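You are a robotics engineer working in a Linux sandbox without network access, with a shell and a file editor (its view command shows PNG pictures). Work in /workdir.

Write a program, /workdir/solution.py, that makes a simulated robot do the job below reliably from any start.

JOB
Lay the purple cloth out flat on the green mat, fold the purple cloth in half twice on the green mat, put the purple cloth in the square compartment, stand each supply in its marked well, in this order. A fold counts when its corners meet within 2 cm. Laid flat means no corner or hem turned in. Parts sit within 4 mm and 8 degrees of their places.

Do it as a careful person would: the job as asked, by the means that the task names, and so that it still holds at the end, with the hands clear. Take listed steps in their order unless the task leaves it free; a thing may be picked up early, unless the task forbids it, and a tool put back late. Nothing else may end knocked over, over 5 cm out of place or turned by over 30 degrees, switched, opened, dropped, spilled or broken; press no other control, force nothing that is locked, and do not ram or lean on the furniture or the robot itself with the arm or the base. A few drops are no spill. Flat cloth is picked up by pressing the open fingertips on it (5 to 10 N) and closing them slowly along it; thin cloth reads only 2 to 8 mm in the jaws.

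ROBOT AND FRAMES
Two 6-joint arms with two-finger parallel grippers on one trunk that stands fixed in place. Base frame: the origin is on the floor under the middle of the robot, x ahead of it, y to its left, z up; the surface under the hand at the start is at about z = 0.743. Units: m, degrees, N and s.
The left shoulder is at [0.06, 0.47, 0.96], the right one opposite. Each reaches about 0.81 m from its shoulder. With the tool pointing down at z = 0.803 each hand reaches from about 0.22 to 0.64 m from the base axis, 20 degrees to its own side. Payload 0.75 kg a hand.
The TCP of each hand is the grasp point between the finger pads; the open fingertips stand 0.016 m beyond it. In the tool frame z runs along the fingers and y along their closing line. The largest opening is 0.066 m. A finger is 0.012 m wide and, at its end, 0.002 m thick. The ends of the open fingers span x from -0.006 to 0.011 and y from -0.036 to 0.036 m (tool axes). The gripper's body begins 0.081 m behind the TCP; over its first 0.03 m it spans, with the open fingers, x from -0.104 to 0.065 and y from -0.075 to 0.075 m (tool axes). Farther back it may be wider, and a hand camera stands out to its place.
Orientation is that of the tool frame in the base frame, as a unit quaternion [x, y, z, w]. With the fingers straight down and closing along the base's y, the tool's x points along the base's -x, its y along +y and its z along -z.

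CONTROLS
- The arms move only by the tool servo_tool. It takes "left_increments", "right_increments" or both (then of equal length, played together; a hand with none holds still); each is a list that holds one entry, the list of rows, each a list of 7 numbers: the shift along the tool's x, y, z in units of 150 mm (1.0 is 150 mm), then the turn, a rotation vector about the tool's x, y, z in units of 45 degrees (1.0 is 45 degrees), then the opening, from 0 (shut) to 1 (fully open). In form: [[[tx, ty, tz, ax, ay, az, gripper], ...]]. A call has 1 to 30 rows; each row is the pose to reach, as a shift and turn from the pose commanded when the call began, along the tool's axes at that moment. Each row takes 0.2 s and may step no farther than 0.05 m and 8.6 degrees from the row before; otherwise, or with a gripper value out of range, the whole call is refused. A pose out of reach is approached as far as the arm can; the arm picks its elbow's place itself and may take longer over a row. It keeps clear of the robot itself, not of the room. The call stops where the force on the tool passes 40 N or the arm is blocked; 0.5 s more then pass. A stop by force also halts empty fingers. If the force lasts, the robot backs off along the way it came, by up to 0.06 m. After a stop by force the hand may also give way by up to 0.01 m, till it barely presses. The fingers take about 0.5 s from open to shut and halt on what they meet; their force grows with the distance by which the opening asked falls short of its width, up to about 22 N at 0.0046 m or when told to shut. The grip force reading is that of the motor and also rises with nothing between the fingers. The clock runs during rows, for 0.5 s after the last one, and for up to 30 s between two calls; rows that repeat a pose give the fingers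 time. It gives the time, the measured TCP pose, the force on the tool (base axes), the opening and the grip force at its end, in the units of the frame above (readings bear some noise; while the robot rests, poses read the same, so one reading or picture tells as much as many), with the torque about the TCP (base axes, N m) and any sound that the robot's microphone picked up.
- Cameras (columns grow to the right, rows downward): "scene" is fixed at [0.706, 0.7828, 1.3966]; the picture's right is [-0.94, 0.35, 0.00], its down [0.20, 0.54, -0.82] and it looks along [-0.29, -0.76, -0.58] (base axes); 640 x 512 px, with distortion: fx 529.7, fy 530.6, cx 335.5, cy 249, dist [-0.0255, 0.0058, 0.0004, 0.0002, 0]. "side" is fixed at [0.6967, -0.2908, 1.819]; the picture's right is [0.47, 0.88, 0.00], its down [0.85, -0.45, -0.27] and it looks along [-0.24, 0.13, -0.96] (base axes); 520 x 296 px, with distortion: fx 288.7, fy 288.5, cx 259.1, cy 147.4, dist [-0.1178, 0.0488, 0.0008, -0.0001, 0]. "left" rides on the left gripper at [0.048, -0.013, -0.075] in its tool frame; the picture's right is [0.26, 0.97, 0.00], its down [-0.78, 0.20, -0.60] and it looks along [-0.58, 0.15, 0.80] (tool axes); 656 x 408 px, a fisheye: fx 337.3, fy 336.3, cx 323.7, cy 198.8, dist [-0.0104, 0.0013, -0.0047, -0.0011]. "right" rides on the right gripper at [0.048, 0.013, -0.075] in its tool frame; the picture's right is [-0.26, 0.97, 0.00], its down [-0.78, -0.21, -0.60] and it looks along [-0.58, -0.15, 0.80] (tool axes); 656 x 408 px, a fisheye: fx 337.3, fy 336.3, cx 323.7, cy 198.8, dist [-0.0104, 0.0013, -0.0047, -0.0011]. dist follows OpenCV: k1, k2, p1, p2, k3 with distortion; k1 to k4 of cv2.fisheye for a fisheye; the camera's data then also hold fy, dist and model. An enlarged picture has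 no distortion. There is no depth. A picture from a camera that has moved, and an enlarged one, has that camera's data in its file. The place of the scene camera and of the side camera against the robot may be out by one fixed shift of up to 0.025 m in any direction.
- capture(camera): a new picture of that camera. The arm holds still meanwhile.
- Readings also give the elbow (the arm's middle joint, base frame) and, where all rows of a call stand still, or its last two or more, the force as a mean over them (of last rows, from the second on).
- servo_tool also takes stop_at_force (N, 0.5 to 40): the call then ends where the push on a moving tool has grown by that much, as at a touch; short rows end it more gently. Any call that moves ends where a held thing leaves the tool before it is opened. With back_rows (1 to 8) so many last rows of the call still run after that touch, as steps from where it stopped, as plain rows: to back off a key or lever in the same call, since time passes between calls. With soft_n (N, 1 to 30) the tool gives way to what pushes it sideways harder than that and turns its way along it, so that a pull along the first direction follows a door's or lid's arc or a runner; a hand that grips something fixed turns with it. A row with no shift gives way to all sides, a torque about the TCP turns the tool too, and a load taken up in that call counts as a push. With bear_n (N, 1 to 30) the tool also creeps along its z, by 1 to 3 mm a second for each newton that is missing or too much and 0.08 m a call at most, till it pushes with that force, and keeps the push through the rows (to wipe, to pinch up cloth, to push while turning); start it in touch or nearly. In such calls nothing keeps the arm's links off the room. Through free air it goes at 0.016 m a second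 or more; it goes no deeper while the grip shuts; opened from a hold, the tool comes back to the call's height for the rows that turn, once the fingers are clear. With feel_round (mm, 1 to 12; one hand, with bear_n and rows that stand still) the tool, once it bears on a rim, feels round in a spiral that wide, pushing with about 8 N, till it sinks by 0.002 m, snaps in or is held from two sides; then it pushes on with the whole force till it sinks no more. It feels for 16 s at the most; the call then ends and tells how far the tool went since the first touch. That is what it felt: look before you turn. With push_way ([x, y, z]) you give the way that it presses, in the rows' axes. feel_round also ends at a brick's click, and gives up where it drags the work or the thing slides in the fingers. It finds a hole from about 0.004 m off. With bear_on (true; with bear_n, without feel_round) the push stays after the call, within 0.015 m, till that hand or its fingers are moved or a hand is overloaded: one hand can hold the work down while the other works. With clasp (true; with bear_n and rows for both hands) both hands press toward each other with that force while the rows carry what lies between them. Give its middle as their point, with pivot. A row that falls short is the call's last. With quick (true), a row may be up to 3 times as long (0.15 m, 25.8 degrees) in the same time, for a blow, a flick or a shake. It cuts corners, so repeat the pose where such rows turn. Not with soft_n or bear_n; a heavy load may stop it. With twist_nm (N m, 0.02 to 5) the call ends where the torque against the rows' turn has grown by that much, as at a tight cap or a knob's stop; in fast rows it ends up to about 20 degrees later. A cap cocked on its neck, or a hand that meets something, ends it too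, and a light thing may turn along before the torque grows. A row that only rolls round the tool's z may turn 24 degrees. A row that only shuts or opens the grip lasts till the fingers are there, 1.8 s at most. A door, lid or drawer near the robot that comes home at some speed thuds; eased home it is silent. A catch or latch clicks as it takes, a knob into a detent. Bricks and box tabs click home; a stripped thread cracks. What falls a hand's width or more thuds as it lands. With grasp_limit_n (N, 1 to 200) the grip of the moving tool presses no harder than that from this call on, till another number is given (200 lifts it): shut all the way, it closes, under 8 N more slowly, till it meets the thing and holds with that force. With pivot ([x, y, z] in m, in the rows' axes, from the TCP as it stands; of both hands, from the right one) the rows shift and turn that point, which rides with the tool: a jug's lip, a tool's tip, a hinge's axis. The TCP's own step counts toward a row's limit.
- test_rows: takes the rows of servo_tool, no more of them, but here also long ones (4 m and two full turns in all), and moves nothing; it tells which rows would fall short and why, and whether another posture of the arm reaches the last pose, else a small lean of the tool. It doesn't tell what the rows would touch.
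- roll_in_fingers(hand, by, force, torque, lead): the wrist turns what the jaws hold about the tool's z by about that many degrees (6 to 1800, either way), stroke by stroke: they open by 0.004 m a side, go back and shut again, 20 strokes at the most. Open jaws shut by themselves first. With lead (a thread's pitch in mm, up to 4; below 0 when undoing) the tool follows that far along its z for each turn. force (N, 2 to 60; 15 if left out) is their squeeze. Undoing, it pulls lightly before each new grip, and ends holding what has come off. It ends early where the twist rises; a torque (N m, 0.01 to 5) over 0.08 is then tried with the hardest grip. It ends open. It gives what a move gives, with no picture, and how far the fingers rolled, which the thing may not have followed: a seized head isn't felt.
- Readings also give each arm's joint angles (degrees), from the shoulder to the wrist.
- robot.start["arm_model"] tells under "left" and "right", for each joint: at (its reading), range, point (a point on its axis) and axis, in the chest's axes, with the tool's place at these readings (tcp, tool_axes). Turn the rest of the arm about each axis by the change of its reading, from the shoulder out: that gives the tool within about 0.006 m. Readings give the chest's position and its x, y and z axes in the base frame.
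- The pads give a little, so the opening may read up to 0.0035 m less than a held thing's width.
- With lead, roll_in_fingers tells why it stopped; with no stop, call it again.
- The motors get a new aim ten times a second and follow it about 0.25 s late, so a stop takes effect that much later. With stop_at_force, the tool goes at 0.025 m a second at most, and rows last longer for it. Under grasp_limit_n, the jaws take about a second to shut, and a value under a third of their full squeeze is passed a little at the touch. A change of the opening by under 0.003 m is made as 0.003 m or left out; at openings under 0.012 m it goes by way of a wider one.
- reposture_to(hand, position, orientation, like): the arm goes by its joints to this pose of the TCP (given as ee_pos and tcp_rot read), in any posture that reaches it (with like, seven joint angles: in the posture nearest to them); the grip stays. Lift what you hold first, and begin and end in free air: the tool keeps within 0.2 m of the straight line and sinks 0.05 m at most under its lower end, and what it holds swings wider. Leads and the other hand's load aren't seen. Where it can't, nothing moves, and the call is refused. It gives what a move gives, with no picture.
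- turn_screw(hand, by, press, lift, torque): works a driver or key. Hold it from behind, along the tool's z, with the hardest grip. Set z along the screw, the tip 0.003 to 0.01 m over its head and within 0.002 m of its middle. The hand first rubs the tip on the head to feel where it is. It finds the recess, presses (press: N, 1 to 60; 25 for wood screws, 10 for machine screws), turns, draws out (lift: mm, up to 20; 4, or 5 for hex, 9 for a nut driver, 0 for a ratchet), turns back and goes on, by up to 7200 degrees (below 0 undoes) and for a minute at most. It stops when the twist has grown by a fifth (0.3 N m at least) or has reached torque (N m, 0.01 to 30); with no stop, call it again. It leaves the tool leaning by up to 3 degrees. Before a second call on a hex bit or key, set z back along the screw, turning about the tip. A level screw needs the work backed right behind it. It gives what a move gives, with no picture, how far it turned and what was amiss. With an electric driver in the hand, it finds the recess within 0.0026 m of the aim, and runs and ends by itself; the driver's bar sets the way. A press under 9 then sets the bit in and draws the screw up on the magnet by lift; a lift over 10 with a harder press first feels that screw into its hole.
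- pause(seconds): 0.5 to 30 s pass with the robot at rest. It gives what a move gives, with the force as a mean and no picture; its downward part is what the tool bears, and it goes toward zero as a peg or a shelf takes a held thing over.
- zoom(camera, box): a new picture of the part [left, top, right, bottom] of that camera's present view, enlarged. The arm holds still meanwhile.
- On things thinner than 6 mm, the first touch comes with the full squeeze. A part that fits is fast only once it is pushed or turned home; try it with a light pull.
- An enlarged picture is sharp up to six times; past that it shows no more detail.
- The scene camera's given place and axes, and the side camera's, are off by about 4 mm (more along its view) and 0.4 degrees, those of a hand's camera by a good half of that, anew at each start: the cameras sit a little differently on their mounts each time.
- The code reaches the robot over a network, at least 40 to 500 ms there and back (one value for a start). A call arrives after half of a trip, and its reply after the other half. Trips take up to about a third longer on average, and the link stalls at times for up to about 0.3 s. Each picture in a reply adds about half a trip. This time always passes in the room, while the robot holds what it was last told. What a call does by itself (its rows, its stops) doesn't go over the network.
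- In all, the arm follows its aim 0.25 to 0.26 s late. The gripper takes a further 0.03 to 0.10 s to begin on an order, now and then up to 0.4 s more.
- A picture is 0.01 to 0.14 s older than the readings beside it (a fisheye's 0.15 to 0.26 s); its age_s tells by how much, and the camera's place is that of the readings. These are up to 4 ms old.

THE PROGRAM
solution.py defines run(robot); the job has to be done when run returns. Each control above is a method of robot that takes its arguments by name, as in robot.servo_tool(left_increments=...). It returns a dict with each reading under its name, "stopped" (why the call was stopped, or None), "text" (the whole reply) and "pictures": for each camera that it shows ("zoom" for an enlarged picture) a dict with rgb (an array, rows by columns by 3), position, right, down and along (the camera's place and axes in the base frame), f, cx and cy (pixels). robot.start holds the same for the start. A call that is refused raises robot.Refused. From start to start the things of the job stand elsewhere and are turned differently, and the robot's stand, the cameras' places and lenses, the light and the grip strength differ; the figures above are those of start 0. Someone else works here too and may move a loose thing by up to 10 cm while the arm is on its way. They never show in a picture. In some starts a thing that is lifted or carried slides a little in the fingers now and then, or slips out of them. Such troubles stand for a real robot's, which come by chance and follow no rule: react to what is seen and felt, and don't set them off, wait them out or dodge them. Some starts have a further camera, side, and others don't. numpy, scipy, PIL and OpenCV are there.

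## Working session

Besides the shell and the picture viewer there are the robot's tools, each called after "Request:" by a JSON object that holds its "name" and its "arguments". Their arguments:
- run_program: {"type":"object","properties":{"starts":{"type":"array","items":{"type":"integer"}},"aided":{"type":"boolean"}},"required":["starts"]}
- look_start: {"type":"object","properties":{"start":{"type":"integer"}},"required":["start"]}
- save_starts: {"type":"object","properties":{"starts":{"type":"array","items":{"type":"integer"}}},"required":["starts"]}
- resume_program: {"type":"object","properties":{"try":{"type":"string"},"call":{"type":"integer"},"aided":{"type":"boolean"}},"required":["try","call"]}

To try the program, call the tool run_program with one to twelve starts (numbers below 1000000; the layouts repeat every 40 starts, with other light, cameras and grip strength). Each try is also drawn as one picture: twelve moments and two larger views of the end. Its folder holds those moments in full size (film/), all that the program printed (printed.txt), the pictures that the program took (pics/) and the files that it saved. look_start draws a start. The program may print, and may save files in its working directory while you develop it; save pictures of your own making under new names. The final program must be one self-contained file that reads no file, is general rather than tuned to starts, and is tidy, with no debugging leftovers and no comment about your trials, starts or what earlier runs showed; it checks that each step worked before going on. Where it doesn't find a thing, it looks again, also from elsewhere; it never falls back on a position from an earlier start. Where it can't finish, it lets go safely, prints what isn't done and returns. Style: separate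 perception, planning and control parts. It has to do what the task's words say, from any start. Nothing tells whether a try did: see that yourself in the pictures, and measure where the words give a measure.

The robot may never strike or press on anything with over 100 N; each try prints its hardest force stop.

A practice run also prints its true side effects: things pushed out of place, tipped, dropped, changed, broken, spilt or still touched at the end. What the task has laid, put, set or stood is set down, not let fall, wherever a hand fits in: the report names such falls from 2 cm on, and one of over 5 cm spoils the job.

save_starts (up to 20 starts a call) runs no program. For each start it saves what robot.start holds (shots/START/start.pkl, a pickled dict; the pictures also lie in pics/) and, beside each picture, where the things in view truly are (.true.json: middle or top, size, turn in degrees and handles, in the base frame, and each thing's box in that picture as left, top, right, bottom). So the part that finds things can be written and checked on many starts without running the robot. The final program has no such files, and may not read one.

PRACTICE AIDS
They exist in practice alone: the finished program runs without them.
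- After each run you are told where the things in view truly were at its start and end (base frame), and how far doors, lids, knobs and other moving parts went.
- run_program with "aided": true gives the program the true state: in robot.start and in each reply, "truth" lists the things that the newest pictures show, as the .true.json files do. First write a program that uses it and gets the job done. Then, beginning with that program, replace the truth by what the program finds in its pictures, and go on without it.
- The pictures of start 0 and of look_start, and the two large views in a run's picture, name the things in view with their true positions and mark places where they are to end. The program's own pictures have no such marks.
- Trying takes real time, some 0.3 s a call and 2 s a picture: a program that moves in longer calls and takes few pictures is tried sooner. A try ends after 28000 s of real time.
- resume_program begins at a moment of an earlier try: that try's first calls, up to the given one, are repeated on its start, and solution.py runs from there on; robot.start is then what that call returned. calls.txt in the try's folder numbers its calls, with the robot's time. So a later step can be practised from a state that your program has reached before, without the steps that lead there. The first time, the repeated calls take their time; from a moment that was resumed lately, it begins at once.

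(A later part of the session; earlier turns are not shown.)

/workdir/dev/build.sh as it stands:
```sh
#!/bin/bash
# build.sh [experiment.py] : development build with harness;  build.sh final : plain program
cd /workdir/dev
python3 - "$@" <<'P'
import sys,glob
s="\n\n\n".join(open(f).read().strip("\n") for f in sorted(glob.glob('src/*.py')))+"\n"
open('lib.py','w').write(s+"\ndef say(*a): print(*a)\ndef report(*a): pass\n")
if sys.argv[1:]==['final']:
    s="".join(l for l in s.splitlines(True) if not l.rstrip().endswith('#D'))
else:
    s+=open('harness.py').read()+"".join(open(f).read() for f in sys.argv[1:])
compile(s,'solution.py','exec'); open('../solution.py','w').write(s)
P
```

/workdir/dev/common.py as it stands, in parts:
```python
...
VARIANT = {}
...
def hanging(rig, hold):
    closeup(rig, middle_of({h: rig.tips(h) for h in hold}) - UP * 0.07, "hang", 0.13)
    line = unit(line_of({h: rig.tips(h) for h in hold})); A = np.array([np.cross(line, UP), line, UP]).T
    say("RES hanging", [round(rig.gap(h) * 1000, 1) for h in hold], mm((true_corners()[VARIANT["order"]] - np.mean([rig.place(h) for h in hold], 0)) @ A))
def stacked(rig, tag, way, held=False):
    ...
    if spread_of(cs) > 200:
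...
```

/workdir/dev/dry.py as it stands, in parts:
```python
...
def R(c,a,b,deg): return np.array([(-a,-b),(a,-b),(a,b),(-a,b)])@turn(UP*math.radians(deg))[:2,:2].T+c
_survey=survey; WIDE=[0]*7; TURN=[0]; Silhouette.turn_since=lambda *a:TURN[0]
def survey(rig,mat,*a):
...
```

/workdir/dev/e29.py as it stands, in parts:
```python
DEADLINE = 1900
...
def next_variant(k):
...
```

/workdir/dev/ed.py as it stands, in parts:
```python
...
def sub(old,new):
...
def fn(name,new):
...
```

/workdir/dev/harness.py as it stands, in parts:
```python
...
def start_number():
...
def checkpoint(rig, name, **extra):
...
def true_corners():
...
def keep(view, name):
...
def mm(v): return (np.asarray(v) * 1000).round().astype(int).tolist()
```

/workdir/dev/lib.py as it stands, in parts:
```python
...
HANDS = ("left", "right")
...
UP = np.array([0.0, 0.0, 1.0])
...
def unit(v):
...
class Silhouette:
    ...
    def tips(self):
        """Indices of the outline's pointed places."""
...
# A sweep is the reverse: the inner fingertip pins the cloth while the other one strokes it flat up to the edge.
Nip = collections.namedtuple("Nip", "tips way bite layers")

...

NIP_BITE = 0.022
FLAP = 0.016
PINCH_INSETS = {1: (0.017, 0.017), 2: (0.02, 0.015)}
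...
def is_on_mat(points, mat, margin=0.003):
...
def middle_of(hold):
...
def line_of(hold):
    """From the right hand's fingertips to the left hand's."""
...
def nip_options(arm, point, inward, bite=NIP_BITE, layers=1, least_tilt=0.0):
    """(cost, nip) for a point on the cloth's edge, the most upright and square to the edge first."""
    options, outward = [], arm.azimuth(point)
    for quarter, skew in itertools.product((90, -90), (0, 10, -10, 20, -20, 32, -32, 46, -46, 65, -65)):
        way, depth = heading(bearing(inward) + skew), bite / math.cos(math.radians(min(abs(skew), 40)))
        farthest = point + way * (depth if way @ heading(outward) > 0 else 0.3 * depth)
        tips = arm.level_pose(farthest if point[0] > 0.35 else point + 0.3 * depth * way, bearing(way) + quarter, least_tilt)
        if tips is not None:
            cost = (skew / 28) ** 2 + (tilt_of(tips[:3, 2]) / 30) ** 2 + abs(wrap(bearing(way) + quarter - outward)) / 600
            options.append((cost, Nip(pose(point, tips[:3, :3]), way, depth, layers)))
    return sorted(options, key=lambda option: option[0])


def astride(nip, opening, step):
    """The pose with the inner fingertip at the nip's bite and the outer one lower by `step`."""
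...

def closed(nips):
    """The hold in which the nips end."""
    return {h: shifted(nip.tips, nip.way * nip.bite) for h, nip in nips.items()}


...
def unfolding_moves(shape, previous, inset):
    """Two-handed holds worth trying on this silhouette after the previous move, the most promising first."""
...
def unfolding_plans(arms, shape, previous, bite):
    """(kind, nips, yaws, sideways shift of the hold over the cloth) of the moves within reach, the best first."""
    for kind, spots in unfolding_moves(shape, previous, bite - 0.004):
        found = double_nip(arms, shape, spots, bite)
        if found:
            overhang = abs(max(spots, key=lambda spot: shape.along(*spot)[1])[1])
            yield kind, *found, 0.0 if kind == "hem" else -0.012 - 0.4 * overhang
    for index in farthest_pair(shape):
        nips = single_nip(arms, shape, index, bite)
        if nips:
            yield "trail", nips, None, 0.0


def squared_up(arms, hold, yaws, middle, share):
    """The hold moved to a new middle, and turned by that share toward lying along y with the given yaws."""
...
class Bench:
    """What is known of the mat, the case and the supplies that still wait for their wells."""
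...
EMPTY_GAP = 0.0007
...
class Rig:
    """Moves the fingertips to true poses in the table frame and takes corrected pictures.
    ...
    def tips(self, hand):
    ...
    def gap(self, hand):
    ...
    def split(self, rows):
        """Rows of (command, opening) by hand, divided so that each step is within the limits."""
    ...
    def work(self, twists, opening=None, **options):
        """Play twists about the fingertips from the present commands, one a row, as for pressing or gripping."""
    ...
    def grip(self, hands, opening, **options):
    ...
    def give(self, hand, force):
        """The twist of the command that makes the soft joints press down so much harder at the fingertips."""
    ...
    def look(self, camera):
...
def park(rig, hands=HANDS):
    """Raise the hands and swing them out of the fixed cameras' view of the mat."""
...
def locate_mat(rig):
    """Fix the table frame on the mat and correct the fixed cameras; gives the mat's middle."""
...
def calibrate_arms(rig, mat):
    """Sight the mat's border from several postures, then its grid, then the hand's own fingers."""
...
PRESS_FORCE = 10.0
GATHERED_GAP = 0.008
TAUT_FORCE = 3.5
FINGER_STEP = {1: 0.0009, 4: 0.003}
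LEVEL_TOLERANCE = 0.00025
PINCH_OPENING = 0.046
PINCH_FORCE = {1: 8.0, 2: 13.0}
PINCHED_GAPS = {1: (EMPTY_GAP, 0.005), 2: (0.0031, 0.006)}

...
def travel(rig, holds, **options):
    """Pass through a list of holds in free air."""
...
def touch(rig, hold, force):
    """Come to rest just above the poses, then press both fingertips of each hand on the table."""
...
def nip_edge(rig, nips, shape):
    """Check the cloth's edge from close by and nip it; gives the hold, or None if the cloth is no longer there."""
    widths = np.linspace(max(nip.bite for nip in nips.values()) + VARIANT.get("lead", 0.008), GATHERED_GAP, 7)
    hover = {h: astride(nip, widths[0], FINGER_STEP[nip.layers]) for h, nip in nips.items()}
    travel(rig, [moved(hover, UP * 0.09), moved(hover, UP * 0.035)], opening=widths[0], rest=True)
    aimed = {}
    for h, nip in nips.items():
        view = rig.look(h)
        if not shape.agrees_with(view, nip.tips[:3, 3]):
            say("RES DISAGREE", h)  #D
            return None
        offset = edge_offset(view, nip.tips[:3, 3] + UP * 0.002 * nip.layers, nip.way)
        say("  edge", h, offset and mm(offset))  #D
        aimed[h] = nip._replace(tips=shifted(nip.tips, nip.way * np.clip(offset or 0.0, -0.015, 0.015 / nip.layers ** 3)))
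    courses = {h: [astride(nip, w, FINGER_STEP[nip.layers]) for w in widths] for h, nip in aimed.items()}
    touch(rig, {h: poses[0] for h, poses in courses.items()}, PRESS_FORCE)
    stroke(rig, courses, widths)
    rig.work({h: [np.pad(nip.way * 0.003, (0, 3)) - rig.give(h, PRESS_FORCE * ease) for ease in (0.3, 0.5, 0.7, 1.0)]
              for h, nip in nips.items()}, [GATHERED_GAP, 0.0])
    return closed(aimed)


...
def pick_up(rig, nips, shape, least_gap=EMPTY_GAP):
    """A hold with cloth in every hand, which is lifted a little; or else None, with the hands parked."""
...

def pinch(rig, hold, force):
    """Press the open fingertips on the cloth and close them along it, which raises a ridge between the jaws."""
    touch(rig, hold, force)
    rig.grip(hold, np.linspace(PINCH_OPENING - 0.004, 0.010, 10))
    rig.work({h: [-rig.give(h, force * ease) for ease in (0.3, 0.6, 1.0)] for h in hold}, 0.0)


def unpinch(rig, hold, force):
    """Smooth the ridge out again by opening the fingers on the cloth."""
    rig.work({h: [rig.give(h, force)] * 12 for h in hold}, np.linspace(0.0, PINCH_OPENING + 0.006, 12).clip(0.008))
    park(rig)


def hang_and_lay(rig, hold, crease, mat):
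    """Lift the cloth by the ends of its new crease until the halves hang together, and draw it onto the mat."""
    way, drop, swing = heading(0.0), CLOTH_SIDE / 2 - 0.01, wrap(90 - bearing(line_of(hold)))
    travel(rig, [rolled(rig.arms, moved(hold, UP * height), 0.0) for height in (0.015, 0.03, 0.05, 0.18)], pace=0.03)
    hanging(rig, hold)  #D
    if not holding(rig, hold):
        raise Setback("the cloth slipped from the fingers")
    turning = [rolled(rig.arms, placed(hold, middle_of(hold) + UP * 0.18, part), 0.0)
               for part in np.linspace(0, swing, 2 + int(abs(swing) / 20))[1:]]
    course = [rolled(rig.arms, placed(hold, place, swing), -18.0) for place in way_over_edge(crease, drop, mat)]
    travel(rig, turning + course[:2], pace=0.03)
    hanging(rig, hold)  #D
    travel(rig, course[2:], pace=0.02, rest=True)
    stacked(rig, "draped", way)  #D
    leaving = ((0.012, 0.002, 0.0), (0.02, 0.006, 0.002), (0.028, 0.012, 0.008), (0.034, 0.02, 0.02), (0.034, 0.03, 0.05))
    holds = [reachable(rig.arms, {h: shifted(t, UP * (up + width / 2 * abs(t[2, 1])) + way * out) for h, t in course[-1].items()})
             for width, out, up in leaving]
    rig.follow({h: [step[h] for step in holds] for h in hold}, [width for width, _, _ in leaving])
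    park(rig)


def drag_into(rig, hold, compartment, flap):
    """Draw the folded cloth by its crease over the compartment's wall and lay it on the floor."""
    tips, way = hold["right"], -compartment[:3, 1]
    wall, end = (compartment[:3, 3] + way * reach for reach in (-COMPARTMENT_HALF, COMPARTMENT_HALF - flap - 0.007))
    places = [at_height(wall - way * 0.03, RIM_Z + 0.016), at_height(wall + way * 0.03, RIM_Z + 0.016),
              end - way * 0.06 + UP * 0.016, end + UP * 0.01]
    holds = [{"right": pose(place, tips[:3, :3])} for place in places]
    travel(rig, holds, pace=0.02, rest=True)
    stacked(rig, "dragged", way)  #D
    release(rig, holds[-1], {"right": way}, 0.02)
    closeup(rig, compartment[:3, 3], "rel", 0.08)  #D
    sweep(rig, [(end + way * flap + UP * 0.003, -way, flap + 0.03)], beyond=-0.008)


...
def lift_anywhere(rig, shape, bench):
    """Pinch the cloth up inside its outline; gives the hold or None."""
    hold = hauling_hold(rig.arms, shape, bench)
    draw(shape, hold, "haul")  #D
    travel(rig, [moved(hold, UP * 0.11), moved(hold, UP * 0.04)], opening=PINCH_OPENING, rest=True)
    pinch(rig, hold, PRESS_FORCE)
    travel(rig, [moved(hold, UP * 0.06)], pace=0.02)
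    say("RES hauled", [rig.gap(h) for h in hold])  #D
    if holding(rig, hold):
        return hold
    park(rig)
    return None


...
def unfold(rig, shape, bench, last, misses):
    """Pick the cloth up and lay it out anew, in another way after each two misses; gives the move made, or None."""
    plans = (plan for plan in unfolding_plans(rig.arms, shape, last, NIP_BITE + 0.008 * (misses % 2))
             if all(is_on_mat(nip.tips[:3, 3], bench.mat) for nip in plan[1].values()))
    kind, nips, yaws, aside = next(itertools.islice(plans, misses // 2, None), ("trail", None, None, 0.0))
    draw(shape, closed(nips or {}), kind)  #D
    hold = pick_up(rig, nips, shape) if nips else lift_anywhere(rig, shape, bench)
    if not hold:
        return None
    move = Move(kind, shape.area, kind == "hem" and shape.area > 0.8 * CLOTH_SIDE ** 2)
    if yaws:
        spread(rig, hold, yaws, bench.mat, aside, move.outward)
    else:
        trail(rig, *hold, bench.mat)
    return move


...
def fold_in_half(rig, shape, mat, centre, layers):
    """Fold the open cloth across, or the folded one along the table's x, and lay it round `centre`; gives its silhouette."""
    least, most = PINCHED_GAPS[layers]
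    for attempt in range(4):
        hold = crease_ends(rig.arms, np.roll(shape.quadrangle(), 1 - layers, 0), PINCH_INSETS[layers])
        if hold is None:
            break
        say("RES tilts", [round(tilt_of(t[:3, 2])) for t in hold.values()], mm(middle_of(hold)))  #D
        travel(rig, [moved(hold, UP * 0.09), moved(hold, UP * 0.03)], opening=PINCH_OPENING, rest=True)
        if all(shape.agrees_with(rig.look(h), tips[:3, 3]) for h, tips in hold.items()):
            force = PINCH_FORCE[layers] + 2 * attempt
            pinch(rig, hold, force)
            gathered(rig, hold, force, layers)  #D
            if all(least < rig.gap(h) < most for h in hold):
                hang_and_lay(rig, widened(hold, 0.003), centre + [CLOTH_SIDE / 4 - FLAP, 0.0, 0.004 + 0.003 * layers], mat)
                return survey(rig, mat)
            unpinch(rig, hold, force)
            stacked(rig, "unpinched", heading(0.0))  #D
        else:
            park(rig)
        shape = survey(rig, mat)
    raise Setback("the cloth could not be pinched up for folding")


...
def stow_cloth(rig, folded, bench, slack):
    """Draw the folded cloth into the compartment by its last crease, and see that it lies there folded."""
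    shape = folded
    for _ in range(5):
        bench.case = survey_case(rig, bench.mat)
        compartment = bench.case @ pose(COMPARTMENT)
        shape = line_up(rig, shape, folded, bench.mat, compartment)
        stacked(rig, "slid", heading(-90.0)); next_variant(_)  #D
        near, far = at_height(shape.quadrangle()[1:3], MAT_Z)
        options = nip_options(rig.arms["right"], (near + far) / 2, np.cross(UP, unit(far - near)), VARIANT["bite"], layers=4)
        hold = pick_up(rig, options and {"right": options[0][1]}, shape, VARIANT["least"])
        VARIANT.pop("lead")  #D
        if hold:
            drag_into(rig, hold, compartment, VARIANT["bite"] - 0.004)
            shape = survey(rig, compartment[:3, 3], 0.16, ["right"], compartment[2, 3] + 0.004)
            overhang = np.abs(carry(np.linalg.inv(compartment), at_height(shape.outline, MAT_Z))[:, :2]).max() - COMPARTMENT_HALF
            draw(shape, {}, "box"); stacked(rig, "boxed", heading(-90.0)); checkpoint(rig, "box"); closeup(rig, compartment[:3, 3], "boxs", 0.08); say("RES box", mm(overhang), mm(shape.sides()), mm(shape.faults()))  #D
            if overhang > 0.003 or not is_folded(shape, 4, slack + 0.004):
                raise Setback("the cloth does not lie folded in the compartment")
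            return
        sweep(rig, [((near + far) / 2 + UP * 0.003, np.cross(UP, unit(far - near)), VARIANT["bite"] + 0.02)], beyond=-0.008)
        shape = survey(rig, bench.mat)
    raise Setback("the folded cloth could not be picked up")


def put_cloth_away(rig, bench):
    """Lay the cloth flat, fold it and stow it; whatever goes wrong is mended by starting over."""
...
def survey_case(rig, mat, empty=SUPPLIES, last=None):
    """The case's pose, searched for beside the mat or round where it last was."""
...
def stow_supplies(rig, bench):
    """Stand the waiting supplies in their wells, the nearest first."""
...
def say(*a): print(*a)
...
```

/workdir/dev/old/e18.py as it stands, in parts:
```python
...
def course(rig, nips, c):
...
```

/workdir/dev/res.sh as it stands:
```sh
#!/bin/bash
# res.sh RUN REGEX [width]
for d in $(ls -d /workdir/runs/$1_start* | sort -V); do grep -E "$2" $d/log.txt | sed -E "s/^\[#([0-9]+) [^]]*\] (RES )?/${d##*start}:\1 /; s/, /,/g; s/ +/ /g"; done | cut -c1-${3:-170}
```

```bash
cd /workdir/dev; cat > flow.py <<'E'
import glob,re,sys
for f in sorted(glob.glob(f'/workdir/runs/{sys.argv[1]}_start*/log.txt')):
    o=[]
    for l in open(f):
        m=re.search(r'RES \d+ after (\S+): area ([\d.]+)',l)
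        if m: o.append(m[1][0]+'+'*m[1].endswith('+')+str(round(float(m[2])*100)))
        elif 'RES nipped' in l and re.search(r"', 0\.[0-6],",l): o.append('x')
        elif 'smoothed' in l: o.append('.')
        elif 'RES   shear' in l: o.append('q')
        elif 'hauled' in l: o.append('H')
        elif 'DISAGREE' in l: o.append('D')
        elif 'SETBACK' in l: o.append('!')
        elif 'CHECKPOINT' in l and 'cal' not in l: o.append(l.split()[-1].upper()+l.split()[0][1:])
    print(f.split('start')[1].split('/')[0],' '.join(o))
E
python3 flow.py 038; ./res.sh 038 "RES (squared|  shear)" 90 | head -16
```

```text
245 x t37 t40 h78 h101 . q FLAT#150 F1#171 F2#199 BOX#257 H t30 t31
248 t35 s49 h51 t35 s54 h100 . . q FLAT#154 F1#178 F2#248
250 x t41 t39 t37 t32 t42 ! t45 s54 x s54 h103 . FLAT#193 F1#215
251 t44 s65 x s66 h100 . . q FLAT#126 F1#147 F2#200 BOX#264 H t27 t46 x t45
252 t35 x t33 s55 ! s58 h101 . . . q FLAT#146 F1#165 F2#192 ! t27 t30 t39 s65 h68 x h69
253 t40 s58 t40 h100 . h+98 . . . . x h+100 h+97 . . FLAT#254 F1#280
254 t34 t35 s66 h101 . q FLAT#114 F1#136 ! t50 h51 s82 h+103 . . FLAT#286
255 t38 s62 x s62 x s63 t35 h99 . . q FLAT#168 F1#187 F2#233
256 t49 s67 h105 . FLAT#87 F1#108 F2#197 BOX#257 ! H
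257 t40 h102 . q q FLAT#95 F1#117 F2#145 BOX#220 H t37 t37 s58
258 t44 t30 t30 s42 h49 ! h49 h92 . . . . h+100 . . q h+104 . . FLAT#274 F1#292
259 t49 h86 h+100 . . FLAT#123 F1#146 F2#171 ! t28 t41 h103 . . FLAT#246 F1#271
245:147 squared 11 -3
245:150 shear -4 -9 [[2,3,4,1],[3,2,3,2]] [335,333,335,335]
248:151 squared 7 -1
248:154 shear 4 6 [[5,6,5,3],[2,4,2,2]] [338,334,334,336]
251:123 squared 6 0
251:126 shear 1 5 [[3,2,2,4],[3,2,2,3]] [333,336,337,334]
252:143 squared 4 1
252:146 shear -3 -6 [[2,1,2,2],[3,2,5,2]] [334,334,335,334]
254:111 squared 12 -2
254:114 shear 4 4 [[2,1,4,3],[2,2,2,2]] [336,333,337,336]
255:165 squared 4 -1
255:168 shear -3 -3 [[2,2,1,3],[2,4,3,2]] [332,332,337,335]
257:82 squared 11 0
257:85 shear 7 6 [[3,2,2,1],[2,2,2,2]] [334,331,337,337]
257:92 squared 5 -1
257:95 shear 1 2 [[2,2,2,1],[2,2,2,2]] [336,336,339,338]
```

```bash
cd /workdir/dev; ./res.sh 038 "RES unpinche" 100; cat > /tmp/x.py <<'E'
import cv2,numpy as np,glob
L=[(248,0),(248,1),(253,0),(253,1),(254,0),(254,1),(256,0),(256,1),(250,0),(251,0),(255,0),(257,0)]
ims=[]
for s,n in L:
    im=cv2.imread(sorted(glob.glob(f'/workdir/runs/038_start{s}/d_*_pinchleft.png'))[n])[40:240,190:470]
    im=cv2.resize(im,None,fx=1.4,fy=1.4,interpolation=cv2.INTER_CUBIC); cv2.putText(im,f'{s}:{n}',(5,20),0,0.6,(0,255,255),2); ims.append(im)
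cv2.imwrite('/workdir/pics/m.png',np.vstack([np.hstack(ims[i:i+4]) for i in (0,4,8)]))
E
python3 - < /tmp/x.py && echo ok
```

```text
248:200 unpinche [[-4,16,4,1],[-2,0,3,1]]
248:224 unpinche [[-3,15,5,1],[0,1,4,1]]
250:236 unpinche [[-6,11,1,1],[4,0,16,1]]
250:254 unpinche [[-6,11,1,1],[5,1,16,1]]
251:171 unpinche [[2,5,10,1],[-2,-3,4,1]]
253:301 unpinche [[-3,-5,7,4],[-6,-12,1,3]]
253:320 unpinche [[-1,-6,8,6],[-5,-12,2,4]]
254:151 unpinche [[0,5,7,8],[-4,-4,4,1]]
254:170 unpinche [[0,6,7,6],[-6,-6,5,1]]
254:190 unpinche [[1,4,8,7],[-16,-18,4,1]]
254:208 unpinche [[1,4,7,6],[-13,-13,4,1]]
255:207 unpinche [[-9,12,7,1],[-1,-4,8,6]]
256:129 unpinche [[-5,10,3,1],[-9,-6,6,1]]
256:149 unpinche [[-2,5,4,1],[-6,-5,6,1]]
256:169 unpinche [[0,3,3,1],[-13,-13,6,1]]
ok
```

View /workdir/pics/m.png

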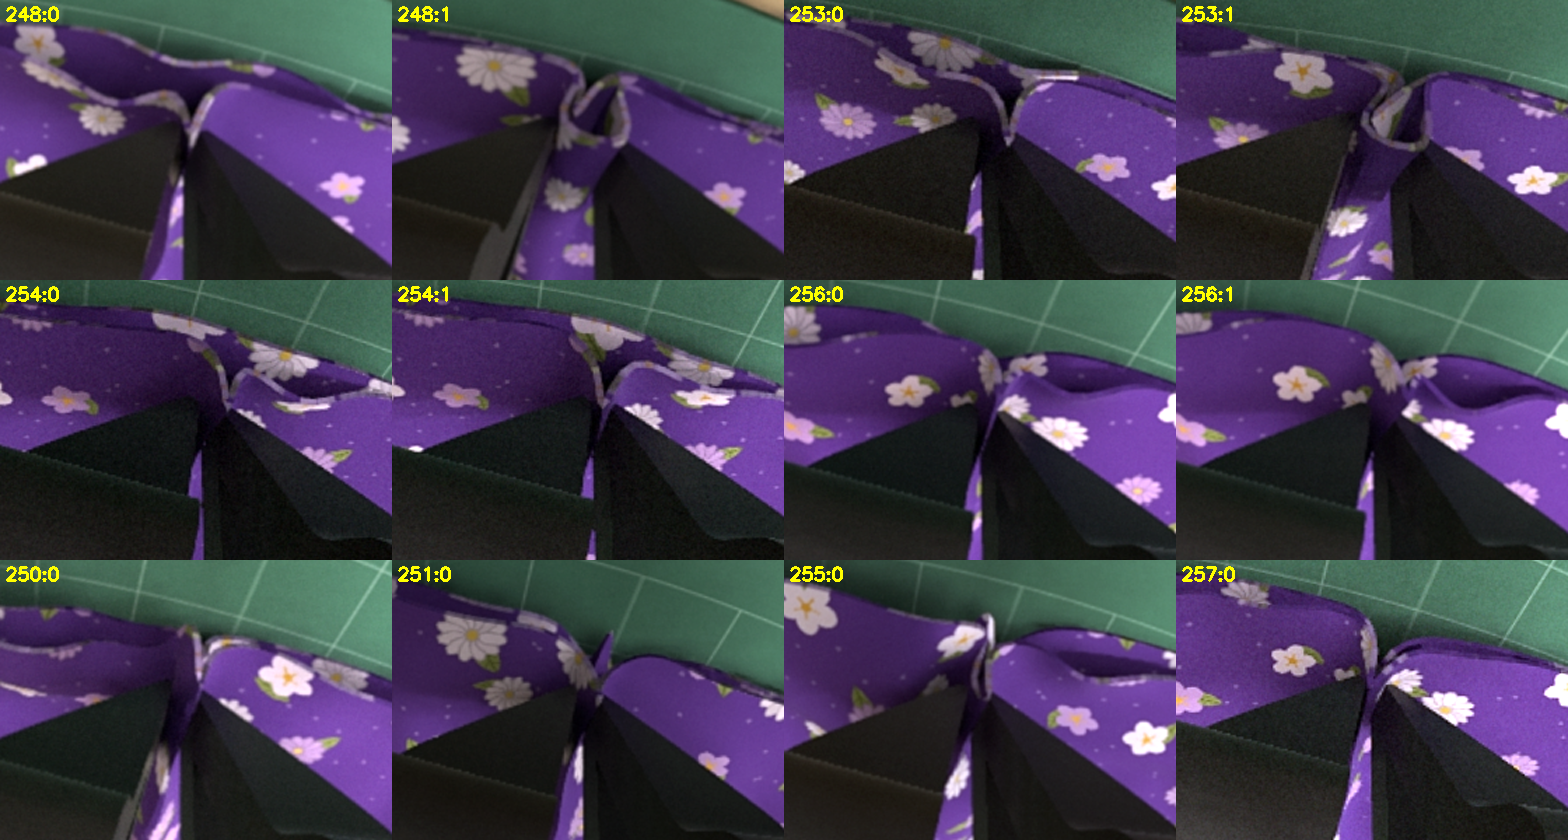

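```bash
cd /workdir/dev; cp -r src old/src_run038; cp e29.py old/; cat > /tmp/x.py <<'E'
from ed import *
fn('pinch','''
def pinch(rig, hold, force):
    """Press the open fingertips on the cloth and close them along it until a ridge stands; then ease off and grip that."""
    touch(rig, hold, force)
    opening = max(rig.opening[h] for h in hold)
    rig.grip(hold, opening - np.linspace(0.004, RIDGE_LENGTH, 10))
    rig.work({h: [-rig.give(h, (force + VARIANT["extra"]) * ease) for ease in (0.4, 0.8, 1.0, 1.0)] for h in hold},
             [opening - RIDGE_LENGTH - 0.003, max(opening - RIDGE_LENGTH - 0.007, 0.0), 0.0] if opening > 0.05 else 0.0)
''')
fn('unpinch','''
def unpinch(rig, hold, force):
    """Smooth the ridge out again by opening the fingers on the cloth."""
    rig.work({h: [rig.give(h, force + VARIANT["extra"])] * 14 for h in hold}, np.linspace(0.0, 0.064, 14).clip(0.008))
    park(rig)
''')
sub('''PINCH_OPENING = 0.046
''','''PINCH_OPENING = {1: 0.048, 2: 0.058}
RIDGE_LENGTH = 0.036
''')
sub('''opening=PINCH_OPENING, rest=True)
    pinch(rig, hold, PRESS_FORCE)''','''opening=PINCH_OPENING[1], rest=True)
    pinch(rig, hold, PRESS_FORCE)''')
sub('opening=PINCH_OPENING, rest','opening=PINCH_OPENING[layers], rest')
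sub('''PINCHED_GAPS = {1: (EMPTY_GAP, 0.005), 2: (0.0031, 0.006)}''','''PINCHED_GAPS = {1: (EMPTY_GAP, EMPTY_GAP), 2: (0.003, EMPTY_GAP)}''')
sub('''    least, most = PINCHED_GAPS[layers]
''','')
sub('all(least < rig.gap(h) < most for h in hold)','all(least < rig.gap(h) for h, least in zip(HANDS, PINCHED_GAPS[layers]))')
sub('GATHERED_GAP = 0.008','GATHERED_GAP = {1: 0.008, 4: 0.016}\nCLOSING_SHIFT = {1: 0.003, 4: -0.004}')
sub('FINGER_STEP = {1: 0.0009, 4: 0.003}\n','')
sub('NIP_BITE = 0.022\n','NIP_BITE = 0.027\nCREASE_BITE = 0.031\nFINGER_STEP = {1: 0.0009, 4: 0.003}\n')
sub('"tips way bite layers")','"tips way bite layers step")')
sub('way, depth, layers)))','way, depth, layers, FINGER_STEP[layers])))')
sub('''    widths = np.linspace(max(nip.bite for nip in nips.values()) + VARIANT.get("lead", 0.008), GATHERED_GAP, 7)
    hover = {h: astride(nip, widths[0], FINGER_STEP[nip.layers]) for h, nip in nips.items()}''',
'''    bite, layers = max((nip.bite, nip.layers) for nip in nips.values())
    widths = np.linspace(bite + 0.008, GATHERED_GAP[layers], 7)
    hover = {h: astride(nip, widths[0], nip.step) for h, nip in nips.items()}''')
sub('[astride(nip, w, FINGER_STEP[nip.layers]) for w in widths]','[astride(nip, w, nip.step) for w in widths]')
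sub('np.pad(nip.way * 0.003, (0, 3)) - rig.give','np.pad(nip.way * CLOSING_SHIFT[layers], (0, 3)) - rig.give')
sub('[GATHERED_GAP, 0.0])','[widths[-1], 0.0])')
sub('unfolding_moves(shape, previous, bite - 0.004)','unfolding_moves(shape, previous, bite - 0.009)')
sub('''def closed(nips):''','''def clear_of_border(nip, mat):
    """The nip with its outer finger kept from catching on the mat's edge."""
    return nip if is_on_mat(nip.tips[:3, 3] - 0.008 * nip.way, mat, -0.006) else nip._replace(step=-0.0003)


def closed(nips):''')
sub('''    hold = pick_up(rig, nips, shape) if nips else lift_anywhere(rig, shape, bench)
''','''    if nips:
        hold = pick_up(rig, {h: clear_of_border(nip, bench.mat) for h, nip in nips.items()}, shape)
    else:
        hold = lift_anywhere(rig, shape, bench)
''')
sub('VARIANT["bite"], layers=4)','CREASE_BITE, layers=4)')
sub(''', shape, VARIANT["least"])
        VARIANT.pop("lead")  #D
''',''', shape, 0.0025)
''')
sub('; next_variant(_)','')
sub('compartment, VARIANT["bite"] - 0.004)','compartment, 0.023)')
sub('VARIANT["bite"] + 0.02)','CREASE_BITE + 0.02)')
sub('COMPARTMENT_HALF - flap - 0.007))','COMPARTMENT_HALF - flap - 0.016))')
sub('''    travel(rig, turning + course[:2], pace=0.03)
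    hanging(rig, hold)  #D
''','''    travel(rig, turning + course[:2], pace=0.03)
''')
sub('''    stacked(rig, "draped", way)  #D
''','')
E
python3 - < /tmp/x.py; cat > e30.py <<'E'
DEADLINE = 1500
def gathered(rig, hold, tag, layers):
    if layers == 1: return say("RES pinch", layers, tag, [round(rig.gap(h) * 1000, 1) for h in hold])
    keep(rig.look("left"), "pinchleft")
    line = unit(line_of(hold)); cs = (true_corners()[VARIANT["order"]] - middle_of(hold)) @ np.array([np.cross(line, UP), line, UP]).T
    say("RES pinch", layers, tag, mm(PINCH_OPENING[2]), VARIANT["extra"], [round(rig.gap(h) * 1000, 1) for h in hold], mm(cs[:, :2]))
def experiment(robot):
    n = start_number(); PINCH_FORCE[2] = 14.0; PINCH_OPENING[2] = (0.054, 0.058, 0.062)[n % 3]; VARIANT["extra"] = (0.0, 5.0)[n % 2]
    rig = Rig(robot)
    park(rig); SPY.mat = mat = locate_mat(rig); calibrate_arms(rig, mat); park(rig); checkpoint(rig, "cal"); say("RES cams", rig.fixed)
    bench = Bench(mat, survey_case(rig, mat))
    put_cloth_away(rig, bench)
    stow_supplies(rig, bench); say("RES END", [s.name for s in bench.waiting])
E
./build.sh common.py e30.py; sed -i 's/WIDE=\[0\]\*7/WIDE=[0]*2/' dry.py; timeout 60 python3 dry.py 2 0 2>&1 | tail -n 5;  grep -E "RES (pinch|box|END)|Error|File" /tmp/dry_start2/log.txt | cut -c1-120
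```

```text
OVERREACH left 0.641 t 124.9999999999999 [ 0.3  -0.14  0.68]
OVERREACH left 0.64 t 125.7999999999999 [ 0.31 -0.12  0.68]
OVERREACH left 0.64 t 127.5999999999999 [ 0.31 -0.13  0.69]
OVERREACH left 0.638 t 128.9999999999999 [ 0.33 -0.15  0.82]
Setback: the glue pot does not stand in its well.
[#153 204s r6] RES pinch 1 8.0 [3.5, 3.5]
[#177 236s r6] RES pinch 2 14.0 62 0.0 [3.5, 3.5] [[-164, 85], [-165, -79], [165, -81], [166, 83]]
[#235 309s r8] RES boxed [[3, -168, 50, 50], [3, -168, 50, 50]]
[#236 309s r8] RES box -15 [173, 172, 173, 167] [[1, 1, 1, 1], [2, 2, 2, 2]]
[#501 692s r12] RES END []
```

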